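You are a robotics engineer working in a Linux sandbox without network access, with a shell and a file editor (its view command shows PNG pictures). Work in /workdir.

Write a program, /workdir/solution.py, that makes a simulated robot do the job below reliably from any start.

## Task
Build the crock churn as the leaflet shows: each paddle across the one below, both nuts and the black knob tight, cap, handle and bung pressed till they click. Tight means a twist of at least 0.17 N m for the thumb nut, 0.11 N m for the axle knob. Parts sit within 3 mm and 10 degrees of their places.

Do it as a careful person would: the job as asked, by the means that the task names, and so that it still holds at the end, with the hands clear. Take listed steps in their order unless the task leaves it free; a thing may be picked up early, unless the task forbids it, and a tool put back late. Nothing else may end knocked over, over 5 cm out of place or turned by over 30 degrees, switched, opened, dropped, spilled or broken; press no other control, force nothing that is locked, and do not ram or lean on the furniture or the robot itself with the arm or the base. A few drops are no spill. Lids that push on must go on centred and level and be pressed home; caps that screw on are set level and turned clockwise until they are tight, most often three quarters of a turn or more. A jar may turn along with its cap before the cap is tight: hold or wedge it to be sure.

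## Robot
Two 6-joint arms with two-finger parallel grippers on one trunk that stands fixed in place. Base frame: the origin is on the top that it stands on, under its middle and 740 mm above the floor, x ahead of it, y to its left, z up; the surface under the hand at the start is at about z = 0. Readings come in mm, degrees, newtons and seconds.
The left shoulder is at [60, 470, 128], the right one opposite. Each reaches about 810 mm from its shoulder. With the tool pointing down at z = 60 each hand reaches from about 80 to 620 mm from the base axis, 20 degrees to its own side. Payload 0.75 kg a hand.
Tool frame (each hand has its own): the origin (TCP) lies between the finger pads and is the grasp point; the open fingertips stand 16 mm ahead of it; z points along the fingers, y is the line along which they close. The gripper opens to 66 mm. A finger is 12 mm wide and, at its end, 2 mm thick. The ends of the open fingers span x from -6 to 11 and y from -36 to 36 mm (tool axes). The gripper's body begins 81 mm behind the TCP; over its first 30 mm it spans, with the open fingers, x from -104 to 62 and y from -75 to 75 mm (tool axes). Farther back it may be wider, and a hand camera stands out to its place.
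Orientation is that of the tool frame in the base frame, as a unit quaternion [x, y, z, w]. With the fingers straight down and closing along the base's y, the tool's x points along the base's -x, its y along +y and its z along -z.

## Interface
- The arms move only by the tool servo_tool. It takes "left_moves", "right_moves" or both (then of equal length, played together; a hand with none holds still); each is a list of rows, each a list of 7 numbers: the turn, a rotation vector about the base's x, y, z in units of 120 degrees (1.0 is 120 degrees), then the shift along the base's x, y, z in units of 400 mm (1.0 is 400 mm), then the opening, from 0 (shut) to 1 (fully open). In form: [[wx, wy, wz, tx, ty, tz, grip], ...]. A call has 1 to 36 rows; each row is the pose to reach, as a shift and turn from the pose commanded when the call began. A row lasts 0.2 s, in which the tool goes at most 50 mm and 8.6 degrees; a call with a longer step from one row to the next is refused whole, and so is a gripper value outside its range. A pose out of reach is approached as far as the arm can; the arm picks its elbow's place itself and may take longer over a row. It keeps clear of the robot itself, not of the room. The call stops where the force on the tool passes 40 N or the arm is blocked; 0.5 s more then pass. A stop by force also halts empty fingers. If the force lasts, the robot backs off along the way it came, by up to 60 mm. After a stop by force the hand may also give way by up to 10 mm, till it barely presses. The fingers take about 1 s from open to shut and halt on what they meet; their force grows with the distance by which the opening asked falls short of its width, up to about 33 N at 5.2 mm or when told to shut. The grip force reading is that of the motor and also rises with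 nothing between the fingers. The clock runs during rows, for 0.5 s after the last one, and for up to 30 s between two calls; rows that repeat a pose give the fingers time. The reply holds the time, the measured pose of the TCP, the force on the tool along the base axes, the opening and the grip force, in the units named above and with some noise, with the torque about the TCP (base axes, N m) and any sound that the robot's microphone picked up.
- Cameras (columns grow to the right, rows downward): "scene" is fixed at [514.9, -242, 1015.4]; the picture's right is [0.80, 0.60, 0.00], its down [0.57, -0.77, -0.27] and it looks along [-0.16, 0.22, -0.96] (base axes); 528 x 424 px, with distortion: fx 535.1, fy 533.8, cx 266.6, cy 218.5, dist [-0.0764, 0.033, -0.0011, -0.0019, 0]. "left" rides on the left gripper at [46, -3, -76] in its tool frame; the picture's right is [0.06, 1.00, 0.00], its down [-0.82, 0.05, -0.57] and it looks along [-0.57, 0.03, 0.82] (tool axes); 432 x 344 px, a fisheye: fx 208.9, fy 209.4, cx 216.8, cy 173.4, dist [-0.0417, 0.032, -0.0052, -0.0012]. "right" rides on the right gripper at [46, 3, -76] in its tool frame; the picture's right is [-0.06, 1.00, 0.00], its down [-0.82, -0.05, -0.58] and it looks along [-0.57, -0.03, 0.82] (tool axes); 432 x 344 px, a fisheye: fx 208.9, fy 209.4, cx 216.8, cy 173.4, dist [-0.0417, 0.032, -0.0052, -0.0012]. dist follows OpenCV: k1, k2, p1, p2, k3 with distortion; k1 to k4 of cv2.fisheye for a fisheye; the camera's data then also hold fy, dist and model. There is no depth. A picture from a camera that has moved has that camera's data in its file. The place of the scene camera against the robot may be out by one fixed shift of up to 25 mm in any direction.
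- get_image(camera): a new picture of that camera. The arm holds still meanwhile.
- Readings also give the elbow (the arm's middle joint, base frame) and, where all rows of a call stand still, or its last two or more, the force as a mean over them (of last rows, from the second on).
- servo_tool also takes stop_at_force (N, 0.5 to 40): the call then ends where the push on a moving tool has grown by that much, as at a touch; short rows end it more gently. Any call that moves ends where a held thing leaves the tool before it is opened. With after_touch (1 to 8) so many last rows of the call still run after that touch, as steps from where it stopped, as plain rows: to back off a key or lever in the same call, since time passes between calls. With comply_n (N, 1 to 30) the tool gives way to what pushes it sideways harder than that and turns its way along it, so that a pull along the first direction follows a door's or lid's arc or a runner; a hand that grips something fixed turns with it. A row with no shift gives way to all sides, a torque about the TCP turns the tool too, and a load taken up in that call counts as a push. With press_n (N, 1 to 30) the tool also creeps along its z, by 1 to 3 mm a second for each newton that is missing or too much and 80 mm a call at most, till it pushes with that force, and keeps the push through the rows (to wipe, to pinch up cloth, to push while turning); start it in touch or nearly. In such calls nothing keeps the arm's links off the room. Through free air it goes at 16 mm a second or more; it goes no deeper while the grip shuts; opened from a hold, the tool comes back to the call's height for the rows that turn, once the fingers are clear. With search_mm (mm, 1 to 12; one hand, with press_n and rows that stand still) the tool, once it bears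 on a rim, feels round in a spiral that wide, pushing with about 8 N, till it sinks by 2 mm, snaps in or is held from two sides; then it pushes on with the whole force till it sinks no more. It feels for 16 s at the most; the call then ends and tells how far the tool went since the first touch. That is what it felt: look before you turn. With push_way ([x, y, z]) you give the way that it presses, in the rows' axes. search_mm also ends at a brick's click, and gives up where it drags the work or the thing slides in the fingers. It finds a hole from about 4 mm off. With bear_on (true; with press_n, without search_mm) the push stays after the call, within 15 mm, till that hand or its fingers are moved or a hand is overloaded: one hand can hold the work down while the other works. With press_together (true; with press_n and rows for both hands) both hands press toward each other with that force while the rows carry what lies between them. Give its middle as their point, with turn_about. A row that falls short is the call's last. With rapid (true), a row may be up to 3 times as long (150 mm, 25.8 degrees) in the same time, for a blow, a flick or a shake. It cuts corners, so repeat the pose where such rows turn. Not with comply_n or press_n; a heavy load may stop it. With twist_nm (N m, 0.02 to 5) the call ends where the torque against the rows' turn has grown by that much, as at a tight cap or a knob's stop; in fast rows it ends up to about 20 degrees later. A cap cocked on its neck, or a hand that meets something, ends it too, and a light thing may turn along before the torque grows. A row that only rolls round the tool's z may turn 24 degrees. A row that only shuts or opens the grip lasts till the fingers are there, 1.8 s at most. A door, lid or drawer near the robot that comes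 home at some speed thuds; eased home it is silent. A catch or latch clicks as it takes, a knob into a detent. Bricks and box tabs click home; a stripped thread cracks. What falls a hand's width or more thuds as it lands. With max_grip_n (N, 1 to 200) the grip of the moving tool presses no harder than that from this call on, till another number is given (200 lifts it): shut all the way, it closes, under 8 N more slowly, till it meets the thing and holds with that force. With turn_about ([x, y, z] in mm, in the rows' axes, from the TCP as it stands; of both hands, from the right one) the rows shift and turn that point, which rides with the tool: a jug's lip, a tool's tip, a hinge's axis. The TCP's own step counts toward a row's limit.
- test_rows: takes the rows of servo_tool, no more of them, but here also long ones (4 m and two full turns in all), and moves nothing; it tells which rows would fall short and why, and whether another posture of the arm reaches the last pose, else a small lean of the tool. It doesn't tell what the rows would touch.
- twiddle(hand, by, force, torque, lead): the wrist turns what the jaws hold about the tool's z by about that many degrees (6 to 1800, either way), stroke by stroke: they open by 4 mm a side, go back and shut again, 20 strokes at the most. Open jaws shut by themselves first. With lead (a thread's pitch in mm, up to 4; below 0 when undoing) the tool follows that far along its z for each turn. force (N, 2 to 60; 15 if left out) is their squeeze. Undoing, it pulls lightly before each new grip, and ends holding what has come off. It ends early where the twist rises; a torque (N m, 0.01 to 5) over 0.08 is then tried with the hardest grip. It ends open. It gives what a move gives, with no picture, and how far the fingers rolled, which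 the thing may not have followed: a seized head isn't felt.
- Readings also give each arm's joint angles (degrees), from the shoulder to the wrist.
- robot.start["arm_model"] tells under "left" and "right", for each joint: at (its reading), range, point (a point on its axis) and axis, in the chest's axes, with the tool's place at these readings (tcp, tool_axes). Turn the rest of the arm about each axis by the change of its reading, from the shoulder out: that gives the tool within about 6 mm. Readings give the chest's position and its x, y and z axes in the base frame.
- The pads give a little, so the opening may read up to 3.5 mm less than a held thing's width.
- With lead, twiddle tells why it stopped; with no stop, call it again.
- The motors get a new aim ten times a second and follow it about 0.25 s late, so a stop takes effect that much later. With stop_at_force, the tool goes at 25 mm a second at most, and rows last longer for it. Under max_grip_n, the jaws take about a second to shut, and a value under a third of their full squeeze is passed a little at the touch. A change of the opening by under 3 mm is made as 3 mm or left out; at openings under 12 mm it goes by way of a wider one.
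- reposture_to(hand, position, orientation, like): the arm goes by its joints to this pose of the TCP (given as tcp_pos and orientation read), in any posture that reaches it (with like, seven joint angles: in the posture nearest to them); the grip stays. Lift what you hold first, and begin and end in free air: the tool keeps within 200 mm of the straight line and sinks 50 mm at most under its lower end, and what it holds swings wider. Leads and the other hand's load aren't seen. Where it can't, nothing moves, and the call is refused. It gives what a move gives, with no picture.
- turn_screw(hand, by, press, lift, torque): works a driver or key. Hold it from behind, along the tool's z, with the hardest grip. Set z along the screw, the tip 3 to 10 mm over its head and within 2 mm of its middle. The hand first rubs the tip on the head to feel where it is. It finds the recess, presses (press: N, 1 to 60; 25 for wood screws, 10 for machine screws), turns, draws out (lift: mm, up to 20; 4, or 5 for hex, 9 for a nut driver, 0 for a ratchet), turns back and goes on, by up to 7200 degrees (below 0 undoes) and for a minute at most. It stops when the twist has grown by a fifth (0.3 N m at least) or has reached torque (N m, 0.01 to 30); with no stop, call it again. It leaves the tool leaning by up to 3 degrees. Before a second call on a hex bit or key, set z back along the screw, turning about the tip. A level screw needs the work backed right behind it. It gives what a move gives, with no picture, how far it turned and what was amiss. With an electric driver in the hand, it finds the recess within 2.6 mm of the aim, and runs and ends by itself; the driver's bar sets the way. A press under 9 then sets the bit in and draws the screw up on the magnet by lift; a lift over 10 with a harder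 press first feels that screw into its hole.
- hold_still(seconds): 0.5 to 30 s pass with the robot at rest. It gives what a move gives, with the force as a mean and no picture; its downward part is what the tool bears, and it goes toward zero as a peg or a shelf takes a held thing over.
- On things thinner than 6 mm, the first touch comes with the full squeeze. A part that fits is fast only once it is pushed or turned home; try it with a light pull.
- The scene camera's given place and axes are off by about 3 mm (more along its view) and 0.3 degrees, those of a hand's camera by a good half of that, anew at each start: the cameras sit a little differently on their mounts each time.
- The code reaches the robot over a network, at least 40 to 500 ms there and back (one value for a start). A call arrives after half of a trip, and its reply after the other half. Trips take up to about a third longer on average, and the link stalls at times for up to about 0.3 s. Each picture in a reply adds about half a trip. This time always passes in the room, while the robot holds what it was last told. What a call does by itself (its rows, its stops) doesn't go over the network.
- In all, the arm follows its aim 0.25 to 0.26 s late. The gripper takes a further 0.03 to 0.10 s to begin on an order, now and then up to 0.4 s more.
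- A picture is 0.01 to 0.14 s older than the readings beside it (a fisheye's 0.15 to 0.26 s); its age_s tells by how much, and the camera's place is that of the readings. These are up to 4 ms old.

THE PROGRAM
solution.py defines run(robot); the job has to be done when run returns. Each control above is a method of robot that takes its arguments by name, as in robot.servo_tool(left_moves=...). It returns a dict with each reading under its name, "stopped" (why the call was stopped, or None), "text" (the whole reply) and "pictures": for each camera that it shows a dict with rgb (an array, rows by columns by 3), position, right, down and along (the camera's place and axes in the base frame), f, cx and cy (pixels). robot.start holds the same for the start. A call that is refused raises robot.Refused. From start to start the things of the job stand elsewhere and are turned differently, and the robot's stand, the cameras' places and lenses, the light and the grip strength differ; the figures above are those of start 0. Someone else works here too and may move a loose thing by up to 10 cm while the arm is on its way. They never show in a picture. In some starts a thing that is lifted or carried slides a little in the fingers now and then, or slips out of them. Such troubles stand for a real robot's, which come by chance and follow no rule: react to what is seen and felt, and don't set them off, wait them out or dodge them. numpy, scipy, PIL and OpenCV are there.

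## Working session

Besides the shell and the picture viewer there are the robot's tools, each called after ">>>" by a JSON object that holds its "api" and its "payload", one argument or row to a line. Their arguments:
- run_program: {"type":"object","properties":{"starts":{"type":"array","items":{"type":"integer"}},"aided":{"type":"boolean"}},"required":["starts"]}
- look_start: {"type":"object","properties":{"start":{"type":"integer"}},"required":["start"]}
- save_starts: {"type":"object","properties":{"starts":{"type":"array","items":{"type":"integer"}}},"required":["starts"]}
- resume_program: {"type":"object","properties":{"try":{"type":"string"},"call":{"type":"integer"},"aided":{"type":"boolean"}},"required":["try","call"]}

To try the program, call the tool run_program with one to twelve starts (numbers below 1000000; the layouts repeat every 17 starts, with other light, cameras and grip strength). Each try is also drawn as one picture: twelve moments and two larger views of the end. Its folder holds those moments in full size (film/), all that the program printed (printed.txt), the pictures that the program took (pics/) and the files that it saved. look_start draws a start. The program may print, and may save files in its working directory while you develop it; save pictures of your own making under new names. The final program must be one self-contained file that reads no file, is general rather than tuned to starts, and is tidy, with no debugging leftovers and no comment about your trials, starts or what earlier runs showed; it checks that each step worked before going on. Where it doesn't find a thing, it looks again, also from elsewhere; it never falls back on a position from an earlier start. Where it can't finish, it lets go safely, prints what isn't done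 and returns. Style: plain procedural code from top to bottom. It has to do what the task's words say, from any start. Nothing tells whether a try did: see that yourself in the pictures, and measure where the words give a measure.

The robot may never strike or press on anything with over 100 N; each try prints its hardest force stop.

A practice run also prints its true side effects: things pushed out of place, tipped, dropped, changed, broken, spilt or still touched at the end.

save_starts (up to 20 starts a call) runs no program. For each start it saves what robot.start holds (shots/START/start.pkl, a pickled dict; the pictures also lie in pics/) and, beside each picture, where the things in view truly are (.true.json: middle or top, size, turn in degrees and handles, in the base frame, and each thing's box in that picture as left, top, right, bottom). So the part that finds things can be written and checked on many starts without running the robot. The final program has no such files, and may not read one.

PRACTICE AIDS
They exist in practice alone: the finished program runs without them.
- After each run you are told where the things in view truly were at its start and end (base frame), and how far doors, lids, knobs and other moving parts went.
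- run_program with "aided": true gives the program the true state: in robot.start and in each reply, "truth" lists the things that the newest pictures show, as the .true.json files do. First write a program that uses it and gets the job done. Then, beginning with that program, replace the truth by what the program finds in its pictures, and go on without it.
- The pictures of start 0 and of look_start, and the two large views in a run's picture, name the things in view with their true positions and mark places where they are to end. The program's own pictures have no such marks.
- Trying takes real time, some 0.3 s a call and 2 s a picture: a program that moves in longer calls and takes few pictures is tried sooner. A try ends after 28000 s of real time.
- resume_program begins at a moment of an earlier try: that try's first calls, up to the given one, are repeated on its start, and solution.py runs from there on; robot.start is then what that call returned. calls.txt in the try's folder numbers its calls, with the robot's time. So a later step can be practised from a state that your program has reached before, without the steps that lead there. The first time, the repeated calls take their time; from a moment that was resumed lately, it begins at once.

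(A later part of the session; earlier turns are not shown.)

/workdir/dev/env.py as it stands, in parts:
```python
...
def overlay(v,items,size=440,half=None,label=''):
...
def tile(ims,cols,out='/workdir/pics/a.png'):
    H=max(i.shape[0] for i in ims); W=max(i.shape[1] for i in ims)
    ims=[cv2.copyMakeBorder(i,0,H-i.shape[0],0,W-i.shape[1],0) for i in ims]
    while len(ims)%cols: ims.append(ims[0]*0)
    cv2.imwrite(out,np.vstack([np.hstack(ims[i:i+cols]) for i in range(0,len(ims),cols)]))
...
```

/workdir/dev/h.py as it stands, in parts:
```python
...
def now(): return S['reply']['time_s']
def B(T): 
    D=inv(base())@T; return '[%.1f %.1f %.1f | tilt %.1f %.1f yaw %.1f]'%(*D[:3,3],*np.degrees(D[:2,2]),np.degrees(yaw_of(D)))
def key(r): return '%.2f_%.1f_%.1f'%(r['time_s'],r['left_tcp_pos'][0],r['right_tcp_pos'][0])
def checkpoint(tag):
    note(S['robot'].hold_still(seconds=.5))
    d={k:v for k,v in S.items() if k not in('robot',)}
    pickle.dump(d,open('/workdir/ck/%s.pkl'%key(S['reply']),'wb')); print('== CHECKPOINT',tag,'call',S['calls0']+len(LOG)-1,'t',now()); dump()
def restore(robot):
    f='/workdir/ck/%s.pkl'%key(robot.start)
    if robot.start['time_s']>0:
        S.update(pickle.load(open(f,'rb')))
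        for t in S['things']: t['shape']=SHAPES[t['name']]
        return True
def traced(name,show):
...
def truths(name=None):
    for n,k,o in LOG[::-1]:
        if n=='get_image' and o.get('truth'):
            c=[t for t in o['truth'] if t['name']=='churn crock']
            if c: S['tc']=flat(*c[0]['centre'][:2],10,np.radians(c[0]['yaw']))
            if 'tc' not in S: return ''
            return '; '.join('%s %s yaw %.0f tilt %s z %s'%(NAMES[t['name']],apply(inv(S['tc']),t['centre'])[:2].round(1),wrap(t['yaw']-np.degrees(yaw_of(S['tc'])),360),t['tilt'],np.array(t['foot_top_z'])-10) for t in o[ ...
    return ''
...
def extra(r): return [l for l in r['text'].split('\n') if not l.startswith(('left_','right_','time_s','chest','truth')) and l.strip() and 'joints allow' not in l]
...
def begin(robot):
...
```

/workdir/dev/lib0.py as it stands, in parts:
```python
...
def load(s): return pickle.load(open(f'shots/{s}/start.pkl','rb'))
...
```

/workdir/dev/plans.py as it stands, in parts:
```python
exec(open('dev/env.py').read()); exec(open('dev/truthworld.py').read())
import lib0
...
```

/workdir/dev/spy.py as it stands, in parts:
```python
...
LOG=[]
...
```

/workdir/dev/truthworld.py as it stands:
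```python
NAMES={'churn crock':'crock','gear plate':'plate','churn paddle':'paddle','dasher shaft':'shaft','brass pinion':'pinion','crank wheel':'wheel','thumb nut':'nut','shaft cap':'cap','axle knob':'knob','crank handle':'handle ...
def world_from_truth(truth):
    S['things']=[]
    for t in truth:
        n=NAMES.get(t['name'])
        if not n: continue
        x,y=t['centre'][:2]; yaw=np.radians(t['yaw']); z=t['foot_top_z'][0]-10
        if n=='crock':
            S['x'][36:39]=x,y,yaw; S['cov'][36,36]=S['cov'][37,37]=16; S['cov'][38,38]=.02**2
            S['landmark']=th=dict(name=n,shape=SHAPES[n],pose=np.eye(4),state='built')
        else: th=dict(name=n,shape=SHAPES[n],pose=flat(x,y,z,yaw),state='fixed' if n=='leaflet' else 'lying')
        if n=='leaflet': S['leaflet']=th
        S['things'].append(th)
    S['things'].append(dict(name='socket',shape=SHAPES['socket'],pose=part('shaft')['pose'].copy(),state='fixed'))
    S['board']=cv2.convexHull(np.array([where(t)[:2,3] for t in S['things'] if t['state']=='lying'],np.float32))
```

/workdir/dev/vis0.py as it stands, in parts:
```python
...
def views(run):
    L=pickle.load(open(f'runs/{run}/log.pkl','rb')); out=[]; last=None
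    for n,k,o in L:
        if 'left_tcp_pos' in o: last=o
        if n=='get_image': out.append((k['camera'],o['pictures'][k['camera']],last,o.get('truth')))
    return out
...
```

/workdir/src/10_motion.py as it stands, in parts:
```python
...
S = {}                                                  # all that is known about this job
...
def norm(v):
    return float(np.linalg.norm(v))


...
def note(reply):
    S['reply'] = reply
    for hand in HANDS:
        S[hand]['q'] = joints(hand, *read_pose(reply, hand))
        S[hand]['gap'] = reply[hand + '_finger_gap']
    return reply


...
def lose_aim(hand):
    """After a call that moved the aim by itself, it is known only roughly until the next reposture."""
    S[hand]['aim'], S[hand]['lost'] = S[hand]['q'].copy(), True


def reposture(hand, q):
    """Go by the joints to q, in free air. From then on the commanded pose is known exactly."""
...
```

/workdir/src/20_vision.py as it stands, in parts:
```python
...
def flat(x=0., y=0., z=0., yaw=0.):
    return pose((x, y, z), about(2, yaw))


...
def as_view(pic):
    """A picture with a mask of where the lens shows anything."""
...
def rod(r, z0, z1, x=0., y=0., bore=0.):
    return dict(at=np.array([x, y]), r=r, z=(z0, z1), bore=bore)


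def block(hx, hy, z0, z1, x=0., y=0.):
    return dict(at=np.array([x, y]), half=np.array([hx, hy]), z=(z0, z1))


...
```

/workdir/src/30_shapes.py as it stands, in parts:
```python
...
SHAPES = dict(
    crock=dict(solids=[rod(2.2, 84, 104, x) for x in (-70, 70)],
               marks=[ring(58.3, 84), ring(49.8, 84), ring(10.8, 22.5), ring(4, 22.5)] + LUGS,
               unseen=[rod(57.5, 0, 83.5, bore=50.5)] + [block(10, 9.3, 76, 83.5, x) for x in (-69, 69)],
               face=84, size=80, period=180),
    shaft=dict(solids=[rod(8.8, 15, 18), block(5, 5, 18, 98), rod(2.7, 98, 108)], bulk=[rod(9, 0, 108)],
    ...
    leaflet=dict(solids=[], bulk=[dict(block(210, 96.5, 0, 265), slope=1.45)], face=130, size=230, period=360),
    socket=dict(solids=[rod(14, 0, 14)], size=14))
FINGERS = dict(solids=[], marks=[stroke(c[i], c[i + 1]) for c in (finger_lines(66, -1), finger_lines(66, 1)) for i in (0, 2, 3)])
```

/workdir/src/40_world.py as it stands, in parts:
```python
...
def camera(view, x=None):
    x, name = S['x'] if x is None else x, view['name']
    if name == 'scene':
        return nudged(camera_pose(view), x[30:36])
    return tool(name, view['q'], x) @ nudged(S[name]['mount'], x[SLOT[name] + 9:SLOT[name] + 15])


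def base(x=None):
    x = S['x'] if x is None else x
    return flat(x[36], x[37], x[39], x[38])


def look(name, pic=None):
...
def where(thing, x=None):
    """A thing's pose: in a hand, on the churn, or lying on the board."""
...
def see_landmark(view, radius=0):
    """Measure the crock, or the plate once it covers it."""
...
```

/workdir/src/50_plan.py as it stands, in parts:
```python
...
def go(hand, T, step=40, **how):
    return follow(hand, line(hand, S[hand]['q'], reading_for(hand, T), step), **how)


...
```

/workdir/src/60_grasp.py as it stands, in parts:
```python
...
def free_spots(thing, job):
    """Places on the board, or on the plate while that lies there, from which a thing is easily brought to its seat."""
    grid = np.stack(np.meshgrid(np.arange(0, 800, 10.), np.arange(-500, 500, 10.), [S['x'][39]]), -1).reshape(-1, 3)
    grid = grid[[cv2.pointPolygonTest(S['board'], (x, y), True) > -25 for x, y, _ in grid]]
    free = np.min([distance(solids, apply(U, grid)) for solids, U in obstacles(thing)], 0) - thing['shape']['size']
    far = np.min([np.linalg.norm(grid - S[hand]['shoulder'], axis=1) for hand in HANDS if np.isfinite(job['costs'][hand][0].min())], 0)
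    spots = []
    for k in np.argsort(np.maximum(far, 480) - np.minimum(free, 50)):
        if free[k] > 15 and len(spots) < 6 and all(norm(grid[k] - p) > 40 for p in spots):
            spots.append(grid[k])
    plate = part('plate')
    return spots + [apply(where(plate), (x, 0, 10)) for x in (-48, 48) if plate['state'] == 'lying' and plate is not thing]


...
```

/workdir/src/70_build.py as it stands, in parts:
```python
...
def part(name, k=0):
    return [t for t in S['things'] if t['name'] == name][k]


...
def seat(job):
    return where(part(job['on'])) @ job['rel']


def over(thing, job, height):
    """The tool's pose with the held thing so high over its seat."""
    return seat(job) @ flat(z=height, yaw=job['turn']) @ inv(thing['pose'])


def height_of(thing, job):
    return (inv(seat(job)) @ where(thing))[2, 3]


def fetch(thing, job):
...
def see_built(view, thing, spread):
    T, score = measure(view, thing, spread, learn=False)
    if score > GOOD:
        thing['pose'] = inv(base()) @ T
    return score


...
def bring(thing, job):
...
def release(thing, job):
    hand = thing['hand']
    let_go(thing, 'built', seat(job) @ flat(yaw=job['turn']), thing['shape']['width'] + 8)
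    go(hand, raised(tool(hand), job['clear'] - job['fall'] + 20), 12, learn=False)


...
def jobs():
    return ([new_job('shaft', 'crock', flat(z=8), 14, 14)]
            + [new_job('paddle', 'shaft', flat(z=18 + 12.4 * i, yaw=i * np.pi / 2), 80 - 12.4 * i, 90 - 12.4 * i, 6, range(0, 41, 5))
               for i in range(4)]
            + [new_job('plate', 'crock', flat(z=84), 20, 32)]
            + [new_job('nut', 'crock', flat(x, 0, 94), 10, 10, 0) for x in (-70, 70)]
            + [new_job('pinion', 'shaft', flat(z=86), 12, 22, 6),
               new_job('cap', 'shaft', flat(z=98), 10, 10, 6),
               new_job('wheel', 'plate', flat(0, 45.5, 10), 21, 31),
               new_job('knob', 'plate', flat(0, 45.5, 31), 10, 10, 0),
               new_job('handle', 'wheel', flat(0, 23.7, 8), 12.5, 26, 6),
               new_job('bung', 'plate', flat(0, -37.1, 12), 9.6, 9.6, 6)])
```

View /workdir/runs/010_start1/film.png

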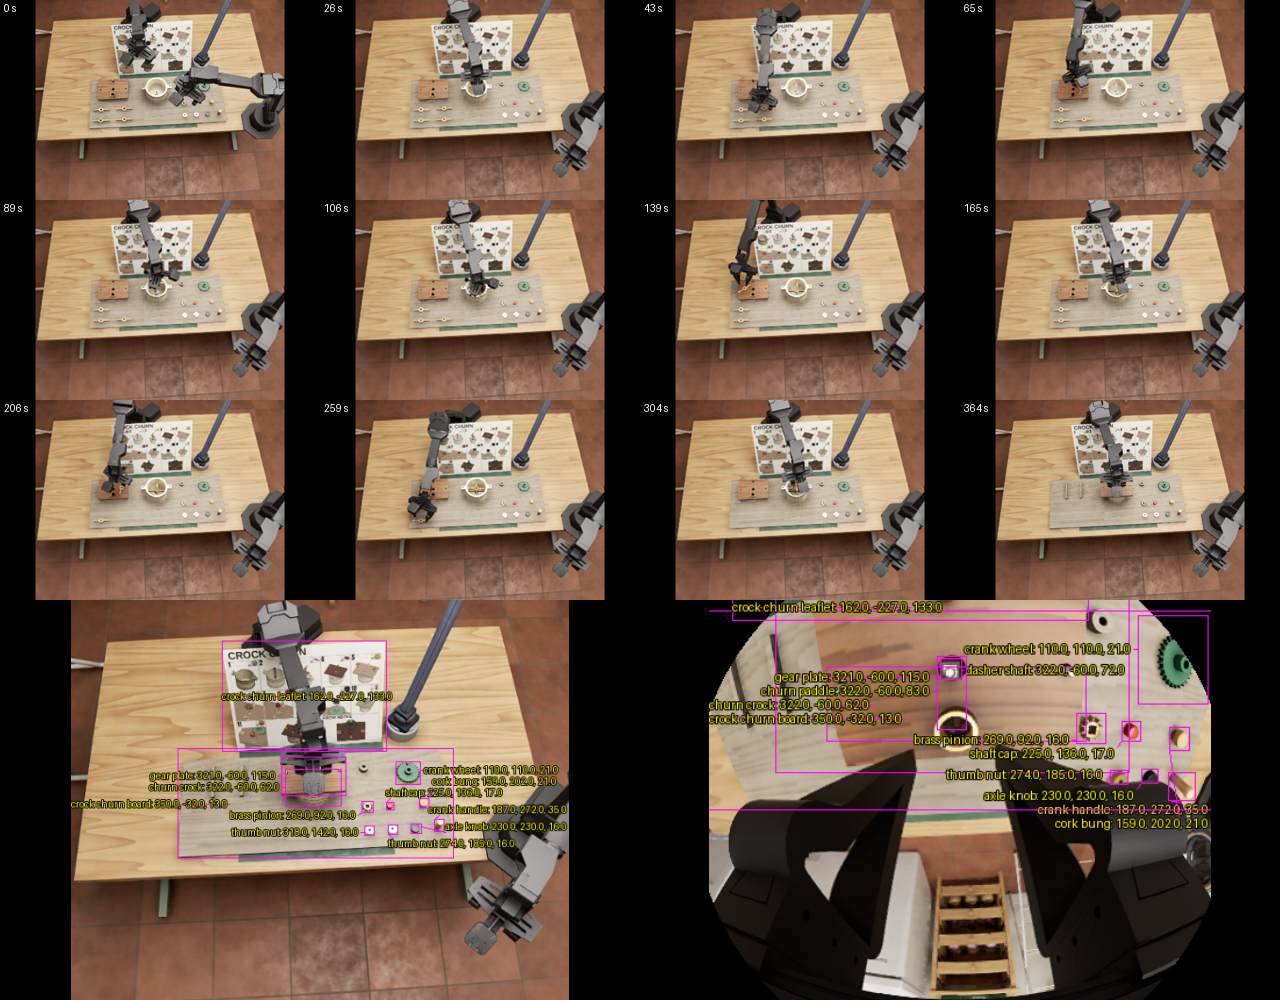

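```bash
cd /workdir && sed -E 's/ \["(right|left) joints allow[^"]*"\]//' runs/010_start1/printed.txt | sed -n '150,262p' | grep -v ' go \| travel ' | cut -c1-330; echo; grep -v ' go \| travel \|set_jaws' runs/010_start0/printed.txt | cut -c1-250 | head -120
```

```text
 219.1 #136 see_landmark 0.73 [322.4 -60.1 134.9   8.9]
 219.1 #136 see_built shaft 0.57 [0.6 -0.3 8.0 | tilt 0.4 -0.4 yaw -0.7]
 220.9 #138 see_held paddle 0.54 [ 3.08 -0.06 17.21] rot [  2.   -1.9 -14.5] gap 22.4
 220.9 #138 see_landmark 0.70 [322.7 -59.5 135.1   9.2]
 220.9 #138 see_built shaft 0.45 [0.6 -0.3 8.0 | tilt 0.5 0.4 yaw -1.9]
 229.6 #143 settle 1.93 askew [ 0.4 -0.2  0.1]
 237.0 #148 settle 0.82 askew [-0.3 -0.1  0.1]
 244.5 #151 set_jaws 32.0 -> 32.4
TRUTH paddle [0.7 0.7] yaw 174 tilt 0 z [53. 67.]; paddle [0. 0.] yaw 177 tilt 0 z [27. 41.]; paddle [-304.8 -146.4] yaw 0 tilt 0 z [ 0. 13.]; paddle [0. 0.] yaw 87 tilt 0 z [40. 54.]
 247.5 #153 see_landmark 0.68 [322.6 -60.  135.3   9.4]
== CHECKPOINT paddle call 154 t 248.6
----- 4 paddle
 254.9 #156 see_lying paddle True 0.83 [-306.7 -147.9 0.0 | tilt 0.0 0.0 yaw -0.2]
 256.6 #158 see_lying paddle True 0.81 [-307.1 -147.5 0.0 | tilt 0.0 0.0 yaw -0.1]
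 260.7 #160 settle 0.34 askew [-0.2  0.3  0.5]
 264.0 #162 set_jaws 0.0 -> 22.6
 265.9 #164 see_held paddle 0.64 [ 6.27  0.11 20.2 ] rot [33.1 -0.2 39.9] gap 22.6
 274.8 #168 set_jaws 38.0 -> 37.4
 279.6 #171 see_lying paddle True 0.79 [-285.1 32.7 22.0 | tilt 0.0 0.0 yaw 31.0]
 281.3 #173 see_lying paddle True 0.78 [-285.1 32.3 22.0 | tilt 0.0 0.0 yaw 31.1]
 286.1 #176 settle 0.54 askew [-0.1 -0.1  0.1]
 288.8 #178 set_jaws 0.0 -> 22.4
 290.8 #180 see_held paddle 0.58 [-0.44  1.03 17.69] rot [-3.   2.8 15.3] gap 22.4
 294.2 #182 see_held paddle 0.50 [ 2.    0.57 15.61] rot [ 1.4  1.3 15.2] gap 22.4
 294.2 #182 see_landmark 0.74 [322.5 -59.9 135.3   9.4]
 294.2 #182 see_built shaft 0.32 [0.6 -0.3 8.0 | tilt 0.5 0.4 yaw -1.9]
 296.0 #184 see_held paddle 0.52 [ 0.52  0.66 16.66] rot [-1.5  1.6 16.4] gap 22.4
 296.0 #184 see_landmark 0.72 [322.6 -59.8 135.3   8.9]
 296.0 #184 see_built shaft 0.40 [0.6 -0.3 8.0 | tilt 0.5 0.4 yaw -1.9]
 304.2 #189 settle 0.50 askew [-0.1  0.2 -0. ]
 311.6 #193 settle 0.31 askew [0.1 0.1 0.1]
 318.9 #196 set_jaws 32.0 -> 32.4
TRUTH paddle [0. 0.] yaw 176 tilt 0 z [53. 67.]; paddle [0. 0.] yaw 179 tilt 0 z [28. 41.]; paddle [0. 0.] yaw 90 tilt 0 z [66. 80.]; paddle [0. 0.] yaw 89 tilt 0 z [40. 54.]
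 321.7 #198 see_landmark 0.76 [322.6 -59.8 135.3   8.8]
== CHECKPOINT paddle call 199 t 322.9
----- 5 plate
 326.1 #201 see_lying plate True 0.73 [-239.3 31.7 12.0 | tilt 0.0 0.0 yaw 0.2]
 327.9 #203 see_lying plate True 0.75 [-239.9 31.2 12.0 | tilt 0.0 0.0 yaw 0.3]
 327.9 #203 settle 0.23 askew [-0.   0.2  0.1]
 330.8 #205 set_jaws 0.0 -> 25.4
 332.7 #207 see_held plate 0.62 [36.07  0.27 28.03] rot [ 0.8  0.1 89.9] gap 25.4
 336.6 #209 see_held plate 0.71 [35.98  0.2  28.08] rot [ 0.6  0.2 89.9] gap 25.4
 336.6 #209 see_landmark 0.00 [322.7 -59.7 135.3   9. ]
 338.3 #211 see_held plate 0.64 [36.11  0.04 27.72] rot [ 1.4  0.1 89.8] gap 25.4
 338.3 #211 see_landmark 0.00 [322.7 -59.7 135.3   9. ]
 345.6 #216 settle 0.97 askew [-0.  -0.3 -0.3]
 355.0 #221 settle 0.70 askew [-0.1  0.  -0.3]
 360.4 #224 set_jaws 34.0 -> 34.4
TRUTH plate [0.7 0.7] yaw 0 tilt 0 z [ 85. 126.]
 362.8 #226 see_landmark 0.62 [322.7 -59.8 135.3   8.9]
== CHECKPOINT plate call 227 t 363.9
left [0. 0. 0. 0. 0. 0. 0. 0. 0.]
right [-0.37 -0.21 -0.19  1.02  0.04 -3.36  0.03 -0.14 -0.36]

----- 0 shaft
   8.0 #5 see_lying shaft True 0.74 [143.1 52.4 0.0 | tilt 0.0 0.0 yaw 0.4]
   9.8 #7 see_lying shaft True 0.80 [142.9 52.1 0.0 | tilt 0.0 0.0 yaw -0.5]
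  13.6 #9 settle 0.62 askew [ 0.4 -0.2 -0.3]
  19.6 #13 see_held shaft 0.74 [-0.69  0.51 93.29] rot [-0.4  0.4 91.6] gap 9.2
  24.1 #15 see_held shaft 0.68 [-0.54  0.6  93.37] rot [-0.2  0.4 90.1] gap 9.2
  24.1 #15 see_landmark 0.76 [287.   32.1  45.7   9.7]
  26.1 #17 see_held shaft 0.67 [-0.93  0.49 93.76] rot [-0.3  0.4 89.6] gap 9.2
  26.1 #17 see_landmark 0.73 [287.2  32.5  45.1   9.4]
  35.5 #22 settle 0.43 askew [-0.   0.2 -0.1]
  38.4 #24 settle 0.24 askew [-0.1  0.2 -0. ]
TRUTH shaft [-0.  0.] yaw -1 tilt 0 z [  8. 116.]
  46.4 #29 see_landmark 0.72 [287.1  32.5  45.2   9.4]
== CHECKPOINT shaft call 30 t 47.9
----- 1 paddle
  57.1 #34 see_lying paddle True 0.74 [-178.3 -91.1 0.0 | tilt 0.0 0.0 yaw 2.2]
  59.1 #36 see_lying paddle True 0.66 [-178.0 -91.0 0.0 | tilt 0.0 0.0 yaw 2.8]
  61.4 #37 settle 0.56 askew [-0.3  0.4 -0.4]
  66.4 #41 see_held paddle 0.56 [ 0.29 -0.37 17.38] rot [   1.4    0.8 -165.3] gap 22.3
  70.5 #43 see_held paddle 0.60 [ 0.66 -0.18 16.92] rot [   1.1    2.4 -165.3] gap 22.3
  70.5 #43 see_landmark 0.63 [286.8  31.1  45.2   8.5]
  70.5 #43 see_built shaft 0.56 [0.1 -0.2 8.0 | tilt 0.0 0.4 yaw 1.4]
  72.5 #45 see_held paddle 0.61 [ 0.91 -0.02 16.46] rot [   2.7    0.5 -165.4] gap 22.3
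  72.5 #45 see_landmark 0.70 [286.8  31.2  45.3   8.5]
  72.5 #45 see_built shaft 0.54 [0.1 0.1 8.0 | tilt 0.0 0.2 yaw -1.2]
  80.7 #50 settle 1.37 askew [-0.  -0.4 -0.1]
  82.2 #51 settle 0.28 askew [0. 0. 0.]
TRUTH paddle [-304.9  -84.5] yaw 0 tilt 0 z [ 0. 13.]; paddle [-0.  0.] yaw -2 tilt 0 z [27. 41.]; paddle [-305.2 -146. ] yaw 0 tilt 0 z [ 0. 13.]; paddle [-180.8 -146.8] yaw 0 tilt 0 z [ 0. 13.]
  93.4 #56 see_landmark 0.78 [287.1  31.5  45.2   8.5]
== CHECKPOINT paddle call 57 t 94.8
----- 2 paddle
  98.5 #59 see_lying paddle True 0.71 [-175.4 -150.0 0.0 | tilt 0.0 0.0 yaw 0.7]
 100.9 #61 see_lying paddle True 0.68 [-174.7 -149.4 0.0 | tilt 0.0 0.0 yaw 1.0]
 105.3 #63 settle 0.48 askew [ 0.3 -0.2 -0.5]
 110.7 #67 see_held paddle 0.73 [ 3.85 -0.03 18.01] rot [ -0.1   0.4 165.3] gap 22.3
 115.2 #69 see_held paddle 0.68 [ 3.97 -0.1  17.76] rot [  0.7  -0.  165.3] gap 22.3
 115.2 #69 see_landmark 0.74 [286.9  31.2  45.3   8.3]
 115.2 #69 see_built shaft 0.51 [0.2 0.1 8.0 | tilt 0.2 0.1 yaw -2.4]
 117.2 #71 see_held paddle 0.73 [ 4.39 -0.56 17.29] rot [  0.7  -0.5 165.4] gap 22.3
 117.2 #71 see_landmark 0.75 [286.8  31.1  45.3   8.1]
 117.2 #71 see_built shaft 0.46 [0.2 0.1 8.0 | tilt -0.2 0.0 yaw -1.3]
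 125.7 #76 settle 0.71 askew [-0.6  0.5 -0.1]
 133.8 #81 settle 1.38 askew [ 0.3 -0.1 -0.2]
TRUTH paddle [-304.9  -84.5] yaw 0 tilt 0 z [ 0. 13.]; paddle [-0.  0.] yaw -2 tilt 0 z [27. 41.]; paddle [-305.2 -146. ] yaw 0 tilt 0 z [ 0. 13.]; paddle [-0.  0.] yaw 88 tilt 0 z [40. 54.]
 145.3 #86 see_landmark 0.78 [286.6  30.9  45.2   8.1]
== CHECKPOINT paddle call 87 t 146.7
----- 3 paddle
 150.9 #89 see_lying paddle True 0.78 [-301.0 -89.5 0.0 | tilt 0.0 0.0 yaw 0.5]
 153.3 #91 see_lying paddle True 0.69 [-300.8 -89.1 0.0 | tilt 0.0 0.0 yaw 0.4]
 159.8 #94 settle 0.68 askew [ 0.4 -0.1 -0.2]
 164.9 #98 see_held paddle 0.65 [ 2.21 -0.66 16.36] rot [   0.4   -2.4 -165.2] gap 22.3
 169.4 #100 see_held paddle 0.61 [ 2.24 -0.57 16.45] rot [  -0.1   -1.1 -164.8] gap 22.3
 169.4 #100 see_landmark 0.77 [286.3  30.6  45.2   8.7]
 169.4 #100 see_built shaft 0.61 [0.2 0.2 8.0 | tilt -0.1 -0.7 yaw 1.9]
 171.2 #102 see_held paddle 0.63 [ 2.14 -0.56 16.59] rot [  -0.2   -1.  -165. ] gap 22.3
 171.2 #102 see_landmark 0.70 [286.3  30.6  45.3   8.7]
 171.2 #102 see_built shaft 0.41 [0.2 0.2 8.0 | tilt -0.1 -0.7 yaw 1.9]
 178.9 #107 settle 2.90 askew [ 0.1 -0.5  0.1]
 187.0 #112 settle 3.96 askew [-0.  -0.8 -0.2]
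TRUTH paddle [-0.  0.] yaw 2 tilt 0 z [53. 67.]; paddle [0.7 0.7] yaw 1 tilt 0 z [27. 41.]; paddle [-305.2 -146. ] yaw 0 tilt 0 z [ 0. 13.]; paddle [0.7 0.7] yaw 91 tilt 0 z [41. 54.]
 197.9 #117 see_landmark 0.78 [286.3  30.6  45.1   8.6]
== CHECKPOINT paddle call 118 t 199.3
----- 4 paddle
 203.8 #120 see_lying paddle True 0.72 [-301.1 -153.3 0.0 | tilt 0.0 0.0 yaw 0.2]
 206.2 #122 see_lying paddle True 0.75 [-300.0 -152.8 0.0 | tilt 0.0 0.0 yaw 0.8]
 209.3 #124 settle 0.86 askew [-0.1 -0.5 -0.3]
 214.5 #128 see_held paddle 0.70 [ 1.57 -0.45 16.47] rot [ -0.    0.1 165.1] gap 22.3
 218.9 #130 see_held paddle 0.70 [ 1.87 -0.57 15.91] rot [ -0.3  -0.1 165.1] gap 22.3
 218.9 #130 see_landmark 0.78 [286.2  30.5  45.2   8.7]
 218.9 #130 see_built shaft 0.34 [0.2 0.2 8.0 | tilt -0.1 -0.7 yaw 1.9]
 220.9 #132 see_held paddle 0.69 [ 2.14 -0.37 15.37] rot [  0.2  -0.5 165.2] gap 22.3
 220.9 #132 see_landmark 0.74 [286.   30.3  45.2   9.2]
 220.9 #132 see_built shaft 0.51 [0.2 0.3 8.0 | tilt -0.6 -0.6 yaw 1.3]
 229.7 #137 settle 1.48 askew [-0.5  0.1 -0.1]
 238.4 #142 settle 0.21 askew [ 0.  -0.2 -0.1]
TRUTH paddle [0.7 0.7] yaw 1 tilt 0 z [53. 67.]; paddle [0.7 0.7] yaw 1 tilt 0 z [27. 41.]; paddle [0.7 0.7] yaw 90 tilt 0 z [66. 80.]; paddle [0.7 0.7] yaw 91 tilt 0 z [40. 54.]
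 248.4 #147 see_landmark 0.81 [285.9  30.3  45.1   9.1]
== CHECKPOINT paddle call 148 t 249.8
----- 5 plate
 253.4 #150 see_lying plate True 0.72 [-240.1 25.4 12.0 | tilt 0.0 0.0 yaw 0.2]
 255.9 #152 see_lying plate True 0.82 [-238.8 26.4 12.0 | tilt 0.0 0.0 yaw 0.4]
 261.1 #155 settle 0.92 askew [ 0.  -0.2 -0.2]
 266.3 #159 see_held plate 0.78 [-30.97  18.38  26.77] rot [  -0.3   -0.3 -120.2] gap 25.3
 270.5 #161 see_held plate 0.80 [-31.02  18.36  26.97] rot [  -0.    -0.3 -120.2] gap 25.3
 270.5 #161 see_landmark 0.67 [286.1  30.4  45.1   9.3]
 272.3 #163 see_held plate 0.81 [-30.97  18.38  26.92] rot [  -0.    -0.4 -120.2] gap 25.3
 272.3 #163 see_landmark 0.58 [286.1  30.4  45.1   9.3]
 279.8 #168 settle 0.65 askew [-0.1  0.1 -0. ]
 288.5 #173 settle 1.47 askew [-0.5  0.3  0.1]
TRUTH plate [0.7 0.7] yaw 0 tilt 0 z [ 85. 126.]
 297.2 #178 see_landmark 0.59 [286.1  30.4  45.2   9.2]
== CHECKPOINT plate call 179 t 298.6
left [-1.08 -0.76 -0.41  2.91  1.01 -0.42 -0.14 -0.37 -0.08]
right [ 0.89 -0.23 -0.07 -1.65  0.03  2.    0.21  0.21 -0.66]
```

```bash
cd /workdir && python - <<'E'
p='src/60_grasp.py'; s=open(p).read()
s=s.replace("""    spots = []
    for k in np.argsort(np.maximum(far, 480) - np.minimum(free, 50)):
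        if free[k] > 15 and len(spots) < 6 and all(norm(grid[k] - p) > 40 for p in spots):""","""    stretch = np.linalg.norm(grid - S[thing['hand']]['shoulder'], axis=1)
    spots = []
    for k in np.argsort(np.maximum(far, 500) + np.maximum(stretch, 540) - np.minimum(free, 40)):
        if free[k] > 15 and len(spots) < 6 and all(norm(grid[k] - p) > 25 for p in spots):""")
open(p,'w').write(s)
p='src/30_shapes.py'; s=open(p).read()
s=s.replace("socket=dict(solids=[rod(14, 0, 14)], size=14)","socket=dict(solids=[rod(14, 0, 14)], size=14), rack=dict(solids=[block(60, 59, -12, 0)], size=84)")
open(p,'w').write(s)
p='dev/truthworld.py'; s=open(p).read()
s=s.replace("    S['board']=","    S['things'].append(dict(name='rack',shape=SHAPES['rack'],pose=part('plate')['pose'].copy(),state='fixed'))\n    S['board']=")
open(p,'w').write(s)
p='src/70_build.py'; s=open(p).read()
s=s.replace("flat(z=18 + 12.4 * i, yaw=i * np.pi / 2), 80 - 12.4 * i, 90 - 12.4 * i,","flat(z=19.5 + 13 * i, yaw=i * np.pi / 2), 78.5 - 13 * i, 88.5 - 13 * i,")
s=s.replace("flat(z=84), 20, 32","flat(z=84.5), 20, 32").replace("flat(x, 0, 94)","flat(x, 0, 94.5)")
open(p,'w').write(s)
E
python dev/plans.py 1 11 0| cut -c1-170 | grep -v paddle
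cat >> dev/h.py <<'E'
FITS=[]
_fit=fit
def fit(view,shape,T,spread,others=(),*a,**k):
    r=_fit(view,shape,T,spread,others,*a,**k)
    nm=lambda s:([n for n,x in SHAPES.items() if x is s]+[None])[0]
    FITS.append(dict(call=len(LOG)-1,name=nm(shape),T0=T,T=r[0],score=r[2],spread=spread,prior=k.get('prior'),others=[(nm(s),U) for s,U in others],clear=np.packbits(view['clear']),cam=view.get('name'),C=camera(view) if 'name' in view else None,base=base()))
    return r
_dump=dump
def dump():
    _dump(); pickle.dump(FITS,open('fits.pkl','wb'))
E
cat >> dev/env.py <<'E'
def loadfits(run):
    L=pickle.load(open(f'/workdir/runs/{run}/log.pkl','rb')); F=pickle.load(open(f'/workdir/runs/{run}/fits.pkl','rb')); out=[]; views={}
    for f in F:
        if not f['name'] or not f['cam']: continue
        c=f['call']
        while f['cam'] not in L[c][2].get('pictures',{}): c-=1
        if c not in views:
            v=as_view(L[c][2]['pictures'][f['cam']]); v['clear']=np.unpackbits(f['clear'])[:v['clear'].size].reshape(v['clear'].shape); v['truth']=L[c][2].get('truth'); views[c]=v
        f['view']=views[c]; f['run']=run; f['others']=[(SHAPES[n],U) for n,U in f['others'] if n]; out.append(f)
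    return L,out
def showfits(F,cols=5,size=380,half=None):
    tile([overlay(f['view'],[(SHAPES[f['name']],f['T'],f['others'])],size,half,'#%d %s %.2f'%(f['call'],f['name'],f['score'])) for f in F],cols)
E
cat > dev/e9.py <<'E'
def tw(hand,thing,job,**k):
    r=note(S['robot'].twiddle(hand=hand,**k)); lose_aim(hand); S[hand]['grip']=S[hand]['gap']/66
    print('%.1f #%d twiddle'%(now(),len(LOG)-1),k,'h %.1f'%height_of(thing,job),B(where(thing)),'gap',S[hand]['gap'],r['stopped'],extra(r))
    look(hand); print('TRUTH',truths(thing['name']))
def run(robot):
    begin(robot)
    try:
        S['things'].append(dict(name='rack',shape=SHAPES['rack'],pose=flat(z=-10)@base()@flat(-240,30,12),state='fixed'))
        pl=part('plate'); v=look(pl['hand']); see_built(v,pl,np.array([1,1,1,.01,.01,.02]))
        S['landmark']=pl
        for n,job in enumerate(jobs()):
            if n<S['done']: continue
            if n>=8: break
            thing=min([t for t in S['things'] if t['name']==job['name'] and t['state']=='lying'],key=lambda t:norm((where(t)-seat(job))[:2,3]))
            print('-----',n,job['name'])
            fetch(thing,job); hand=thing['hand']
            bring(thing,job)
            checkpoint('over stud')
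            go(hand,over(thing,job,job['entry']-6),2,learn=False)
            look(hand); print('TRUTH',truths('nut'))
            tw(hand,thing,job,by=360,lead=1.)
            tw(hand,thing,job,by=1080,lead=1.,torque=.2)
            tw(hand,thing,job,by=1080,lead=1.,torque=.2)
            release(thing,job)
            v=look(hand); print('TRUTH',truths(job['name'])); see_landmark(v)
            reposture(hand,S[hand]['q'])
            S['done']=n+1; checkpoint(job['name'])
    except Exception: print(traceback.format_exc())
    dump()
E
./mk e9
```

```text
start 1
shaft [145.  50.]  right cost 20 lean 0 toolx 90 room 56 turn 0 fall 0 0.1s
plate [-240.   30.]  right cost 20 lean 0 toolx 90 room 40 turn 0 fall 0 0.2s
nut [ 145. -139.] relay left cost 10 lean 0 toolx -0 room 428 shoved -0 to [192.  37.   0.] -45;  right cost 20 lean 0 toolx 135 room 28 turn -90 fall 0 0.9s
nut [ 207. -139.]  left cost 20 lean 0 toolx -15 room 430 turn 0 fall 0 0.1s
pinion [145. -70.] relay left cost 16 lean 0 toolx 18 room 341 shoved 0 to [192.  37.   0.] -90;  right cost 22 lean 0 toolx 144 room 28 turn 180 fall 0 0.9s
cap [207. -70.] relay left cost 10 lean 0 toolx -15 room 342 shoved 0 to [192.  37.   0.] -30;  right cost 25 lean 0 toolx 135 room 28 turn -60 fall 0 0.9s
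wheel [270.  30.]  right cost 36 lean 6 toolx 105 room 9 turn 0 fall 0 0.3s
knob [ 270. -140.] relay left cost 10 lean 0 toolx -15 room 436 shoved 0 to [206.  37.   0.] -15;  right cost 20 lean 0 toolx 120 room 23 turn -30 fall 0 0.6s
handle [ 330. -139.] relay left cost 10 lean 0 toolx -15 room 458 shoved 0 to [206.  37.   0.] -15;  right cost 20 lean 0 toolx 120 room 28 turn -45 fall 0 0.9s
bung [301. -70.] relay left cost 10 lean 0 toolx -30 room 360 shoved 0 to [206.  37.   0.] 0;  right cost 25 lean 0 toolx 120 room 25 turn -15 fall 0 0.9s
start 11
shaft [145.  51.]  right cost 20 lean 0 toolx 90 room 56 turn 0 fall 0 0.1s
plate [-241.   30.]  right cost 20 lean 0 toolx 90 room 43 turn 0 fall 0 0.2s
nut [ 145. -140.] relay left cost 10 lean 0 toolx -0 room 443 shoved -0 to [185.  35.   0.] -44;  right cost 20 lean 0 toolx 136 room 24 turn -90 fall 0 0.9s
nut [ 208. -139.]  left cost 20 lean 0 toolx -0 room 448 turn -15 fall 0 0.1s
pinion [145. -69.] relay left cost 15 lean 0 toolx 18 room 354 shoved 0 to [199.  64.   0.] -44;  right cost 22 lean 0 toolx 82 room 37 turn 0 fall 0 0.9s
cap [207. -69.] relay left cost 10 lean 0 toolx -15 room 360 shoved 0 to [199.  49.   0.] -29;  right cost 25 lean 0 toolx 121 room 29 turn -45 fall 0 1.0s
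wheel [269.  31.]  right cost 45 lean 12 toolx 105 room 23 turn 0 fall 0 0.3s
knob [ 270. -140.] relay left cost 10 lean 0 toolx -0 room 457 shoved -0 to [213.  64.   0.] -29;  right cost 20 lean 0 toolx 121 room 33 turn -45 fall 0 0.5s
handle [ 330. -139.] relay left cost 10 lean 0 toolx -15 room 483 shoved 0 to [200.  35.   0.] -14;  right cost 20 lean 0 toolx 121 room 24 turn -45 fall 0 1.0s
bung [300. -69.] relay left cost 10 lean 0 toolx -15 room 382 shoved 0 to [213.  64.   0.] -14;  right cost 25 lean 0 toolx 121 room 35 turn -30 fall 0 0.8s
start 0
shaft [145.  50.]  left cost 20 lean 0 toolx 90 room 78 turn 0 fall 0 0.1s
plate [-241.   30.]  right cost 21 lean 0 toolx -120 room 278 turn 0 fall 0 0.3s
nut [ 145. -140.] relay right cost 34 lean 24 toolx -165 room 436 shoved 0 to [ -89. -169.    0.] -16;  right cost 20 lean 0 toolx 179 room 455 turn 0 fall 0 0.6s
nut [ 207. -141.] relay left cost 36 lean 24 toolx 90 room 12 shoved -0 to [176. -11.   0.] -1;  left cost 20 lean 0 toolx 89 room 47 turn 345 fall 0 0.6s
pinion [144. -70.]  left cost 38 lean 0 toolx 126 room 5 turn 0 fall 0 0.1s
cap [207. -70.]  left cost 37 lean 6 toolx 90 room 21 turn 345 fall 0 0.1s
wheel [270.  30.]  left cost 20 lean 0 toolx 90 room 60 turn 0 fall 0 0.3s
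knob [ 269. -140.] relay left cost 40 lean 30 toolx 105 room 18 shoved -0 to [262.  44.   0.] -1;  left cost 20 lean 0 toolx 104 room 61 turn 330 fall 0 0.4s
handle [ 330. -140.] relay left cost 40 lean 30 toolx 105 room 17 shoved -0 to [262.  44.   0.] -1;  left cost 20 lean 0 toolx 104 room 66 turn -15 fall 0 0.6s
bung [300. -70.]  left cost 38 lean 6 toolx 105 room 13 turn 330 fall 0 0.1s
```

>>> {"api": "resume_program", "payload": {
  "try": "010_start1",
  "call": 227,
  "aided": true
}}

```text
start 1: the program crashed; ended at 364 s after 0 calls; force stops 0; side effects: none; picture: runs/011_start1/film.png
truly, at the start (base frame, mm): churn crock middle [322.0, -60.0, 62.0], turned 135.0 degrees; dasher shaft middle [184.0, 7.0, 64.0], turned 135.0 degrees; churn paddle middle [598.0, -216.0, 17.0], turned 135.0 degrees; churn paddle middle [509.0, -127.0, 17.0], turned 135.0 degrees; churn paddle middle [641.0, -172.0, 17.0], turned 135.0 degrees; churn paddle middle [553.0, -83.0, 17.0], turned 135.0 degrees; gear plate middle [470.0, -251.0, 42.0], turned 135.0 degrees; brass pinion middle [269.0, 92.0, 16.0], turned 135.0 degrees; crank wheel middle [110.0, 110.0, 21.0], turned 135.0 degrees; thumb nut middle [318.0, 141.0, 16.0], turned 135.0 degrees; thumb nut middle [274.0, 185.0, 16.0], turned 135.0 degrees; shaft cap middle [225.0, 136.0, 17.0], turned 135.0 degrees; axle knob middle [230.0, 230.0, 16.0], turned 135.0 degrees; crank handle middle [187.0, 272.0, 35.0], turned 135.0 degrees; cork bung middle [159.0, 202.0, 21.0], turned 135.0 degrees; crock churn leaflet middle [162.0, -227.0, 133.0], turned 136.0 degrees
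truly, at the end (base frame, mm): churn crock middle [322.0, -60.0, 62.0], turned 135.0 degrees; dasher shaft middle [322.0, -60.0, 72.0], turned 132.0 degrees; churn paddle middle [322.0, -60.0, 83.0], turned -135.0 degrees; gear plate middle [321.0, -60.0, 115.0], turned 135.0 degrees; brass pinion middle [269.0, 92.0, 16.0], turned 135.0 degrees; crank wheel middle [110.0, 110.0, 21.0], turned 135.0 degrees; thumb nut middle [318.0, 142.0, 16.0], turned 135.0 degrees; thumb nut middle [274.0, 185.0, 16.0], turned 135.0 degrees; shaft cap middle [225.0, 136.0, 17.0], turned 135.0 degrees; axle knob middle [230.0, 230.0, 16.0], turned 135.0 degrees; crank handle middle [187.0, 272.0, 35.0], turned 135.0 degrees; cork bung middle [159.0, 202.0, 21.0], turned 135.0 degrees; crock churn board middle [350.0, -32.0, 13.0], turned 135.0 degrees; crock churn leaflet middle [162.0, -227.0, 133.0], turned 136.0 degrees
Traceback (most recent call last):
  File "solution.py", line 1126, in run
    begin(robot)
    ~~~~~^^^^^^^
  File "solution.py", line 1105, in begin
    if restore(robot):
       ~~~~~~~^^^^^^^
  File "solution.py", line 1069, in restore
    S.update(pickle.load(open(f,'rb')))
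                         ~~~~^^^^^^^^
FileNotFoundError: [Errno 2] No such file or directory: '/workdir/ck/363.90_369.0_347.9.pkl'
```

```bash
cd /workdir; ls ck; tail -3 runs/010_start1/calls.txt | cut -c1-200; tail -3 runs/011_start1/calls.txt| cut -c1-200
```

```text
110.80_369.0_321.8.pkl
146.70_367.6_286.4.pkl
179.80_369.0_322.0.pkl
199.30_367.6_294.2.pkl
248.60_369.0_321.6.pkl
249.80_367.6_288.5.pkl
298.60_367.6_316.2.pkl
322.90_369.0_324.0.pkl
363.90_369.0_348.1.pkl
37.10_369.5_323.1.pkl
47.90_284.7_369.9.pkl
94.80_368.0_289.2.pkl
225 362.8 s servo_tool
226 362.8 s get_image
227 363.9 s hold_still
225 362.8 s servo_tool
226 362.8 s get_image
227 363.9 s hold_still
```

```bash
cd /workdir && python - <<'E'
p='dev/h.py'; s=open(p).read()
s=s.replace("""    f='/workdir/ck/%s.pkl'%key(robot.start)
    if robot.start['time_s']>0:
""","""    if robot.start['time_s']>0:
        num=lambda k:np.array([float(x) for x in k.split('_')]); me=num(key(robot.start))
        f=min(glob.glob('/workdir/ck/*.pkl'),key=lambda f:norm((num(os.path.basename(f)[:-4])-me)*(5,1,1))); print('restore',f,me)
""")
open(p,'w').write(s)
E
./mk e9
```

```text
(no output)
```

>>> {"api": "resume_program", "payload": {
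  "try": "010_start1",
  "call": 227,
  "aided": true
}}

```text
start 1: the program ran to its end; ended at 554 s after 90 calls; force stops 0; side effects: none; picture: runs/012_start1/film.png
truly, at the start (base frame, mm): churn crock middle [322.0, -60.0, 62.0], turned 135.0 degrees; dasher shaft middle [184.0, 7.0, 64.0], turned 135.0 degrees; churn paddle middle [598.0, -216.0, 17.0], turned 135.0 degrees; churn paddle middle [509.0, -127.0, 17.0], turned 135.0 degrees; churn paddle middle [641.0, -172.0, 17.0], turned 135.0 degrees; churn paddle middle [553.0, -83.0, 17.0], turned 135.0 degrees; gear plate middle [470.0, -251.0, 42.0], turned 135.0 degrees; brass pinion middle [269.0, 92.0, 16.0], turned 135.0 degrees; crank wheel middle [110.0, 110.0, 21.0], turned 135.0 degrees; thumb nut middle [318.0, 141.0, 16.0], turned 135.0 degrees; thumb nut middle [274.0, 185.0, 16.0], turned 135.0 degrees; shaft cap middle [225.0, 136.0, 17.0], turned 135.0 degrees; axle knob middle [230.0, 230.0, 16.0], turned 135.0 degrees; crank handle middle [187.0, 272.0, 35.0], turned 135.0 degrees; cork bung middle [159.0, 202.0, 21.0], turned 135.0 degrees; crock churn leaflet middle [162.0, -227.0, 133.0], turned 136.0 degrees
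truly, at the end (base frame, mm): churn crock middle [327.0, -63.0, 62.0], turned 130.0 degrees; dasher shaft middle [327.0, -63.0, 72.0], turned 127.0 degrees; churn paddle middle [327.0, -63.0, 83.0], turned -140.0 degrees; gear plate middle [326.0, -63.0, 115.0], turned 130.0 degrees; brass pinion middle [269.0, 92.0, 16.0], turned 135.0 degrees; crank wheel middle [110.0, 110.0, 21.0], turned 135.0 degrees; thumb nut middle [372.0, -117.0, 117.0], turned 25.0 degrees; thumb nut middle [283.0, -10.0, 117.0], turned -12.0 degrees; shaft cap middle [225.0, 136.0, 17.0], turned 135.0 degrees; axle knob middle [230.0, 230.0, 16.0], turned 135.0 degrees; crank handle middle [187.0, 272.0, 35.0], turned 135.0 degrees; cork bung middle [159.0, 202.0, 21.0], turned 135.0 degrees; crock churn board middle [350.0, -32.0, 13.0], turned 135.0 degrees; crock churn leaflet middle [162.0, -227.0, 133.0], turned 136.0 degrees
2.8 -143.0 0.0 | tilt 0.0 0.0 yaw -0.2]
 480.9 #63 settle 0.57 askew [ 0.5  0.3 -0.1]
 482.4 #64 go left miss [-0.9  0.7 -0.4] F [-1.8, 1.3, 0.2]  
 483.6 #65 set_jaws 0.0 -> 22.3 
 485.8 #66 go left miss [-1.8  0.5  0.1] F [2.7, -3.2, -1.2] [211.9 -142.8 30.5 | tilt 0.3 -0.0 yaw -0.1] 
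 485.8 #67 see_held nut 0.81 [ 2.6   0.   16.99] rot [  1.9  -0.2 -14.9] gap 22.3
 489.0 #68 travel left miss [-0.   0.2 -4.6]
 489.0 #69 see_held nut 0.66 [ 2.79  0.05 16.81] rot [  2.1  -0.1 -14.6] gap 22.3
 489.0 #69 see_landmark 0.81 [323.8 -58.7 134.9   7. ]
 490.8 #70 go left miss [-1.3  1.4 -2. ] F [5.2, -11.5, 2.1] [68.6 1.4 109.5 | tilt 0.2 0.2 yaw 0.2] 
 490.8 #71 see_held nut 0.73 [ 2.63  0.06 16.79] rot [  1.9  -0.  -14.6] gap 22.3
 490.8 #71 see_landmark 0.86 [323.9 -58.6 134.9   6.3]
 501.0 #76 settle 1.43 askew [ 0.7 -0.1  0.3]
== CHECKPOINT over stud call 77 t 502.1
 504.7 #78 go left miss [ 0.2 -0.8  3.1] F [1.4, -3.3, 2.7] [70.2 -0.7 101.6 | tilt -0.1 -0.2 yaw 0.3] 
TRUTH nut [-70.3   0.2] yaw -105 tilt 0 z [101. 113.]; nut [70.3 -0.2] yaw 8 tilt 0 z [101. 113.]
541.9 #80 twiddle {'by': 360, 'lead': 1.0} h 49.9 [70.3 -4.9 144.4 | tilt 1.6 1.9 yaw -99.9] gap 66.0 the force on the tool changed by as much as was asked; the commanded pose is now the measured one ['stopped: the force on the tool changed by as much as was asked; the commanded pose is now the measured one', 'fingers rolled: 150.0', 'strokes: 2']
TRUTH nut [-70.3   0.2] yaw -105 tilt 0 z [101. 113.]; nut [68.9 -0.4] yaw -142 tilt 0 z [101. 113.]
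547.0 #82 twiddle {'by': 1080, 'lead': 1.0, 'torque': 0.2} h 49.5 [70.8 -4.8 144.0 | tilt 1.5 2.0 yaw -100.1] gap 0.0 the jaws are shut, and hold nothing ['fingers rolled: 0.0', 'strokes: 0', 'stopped: the jaws are shut, and hold nothing']
TRUTH nut [-70.3   0.2] yaw -105 tilt 0 z [101. 113.]; nut [68.9 -0.4] yaw -142 tilt 0 z [101. 113.]
549.2 #84 twiddle {'by': 1080, 'lead': 1.0, 'torque': 0.2} h 49.7 [70.8 -4.7 144.2 | tilt 1.6 1.9 yaw -100.2] gap 0.0 the jaws are shut, and hold nothing ['fingers rolled: 0.0', 'strokes: 0', 'stopped: the jaws are shut, and hold nothing']
TRUTH nut [-70.3   0.2] yaw -105 tilt 0 z [101. 113.]; nut [68.9 -0.4] yaw -142 tilt 0 z [101. 113.]
 550.4 #86 set_jaws 32.5 -> 32.0 
 552.4 #87 go left miss [-0.6 -0.1 17.9] F [-8.0, 15.6, -8.1]  
TRUTH nut [-70.3   0.2] yaw -105 tilt 0 z [101. 113.]; nut [68.9 -0.4] yaw -142 tilt 0 z [101. 113.]
 552.4 #88 see_landmark 0.80 [324.  -58.8 134.9   6.6]
== CHECKPOINT nut call 90 t 554.3
```

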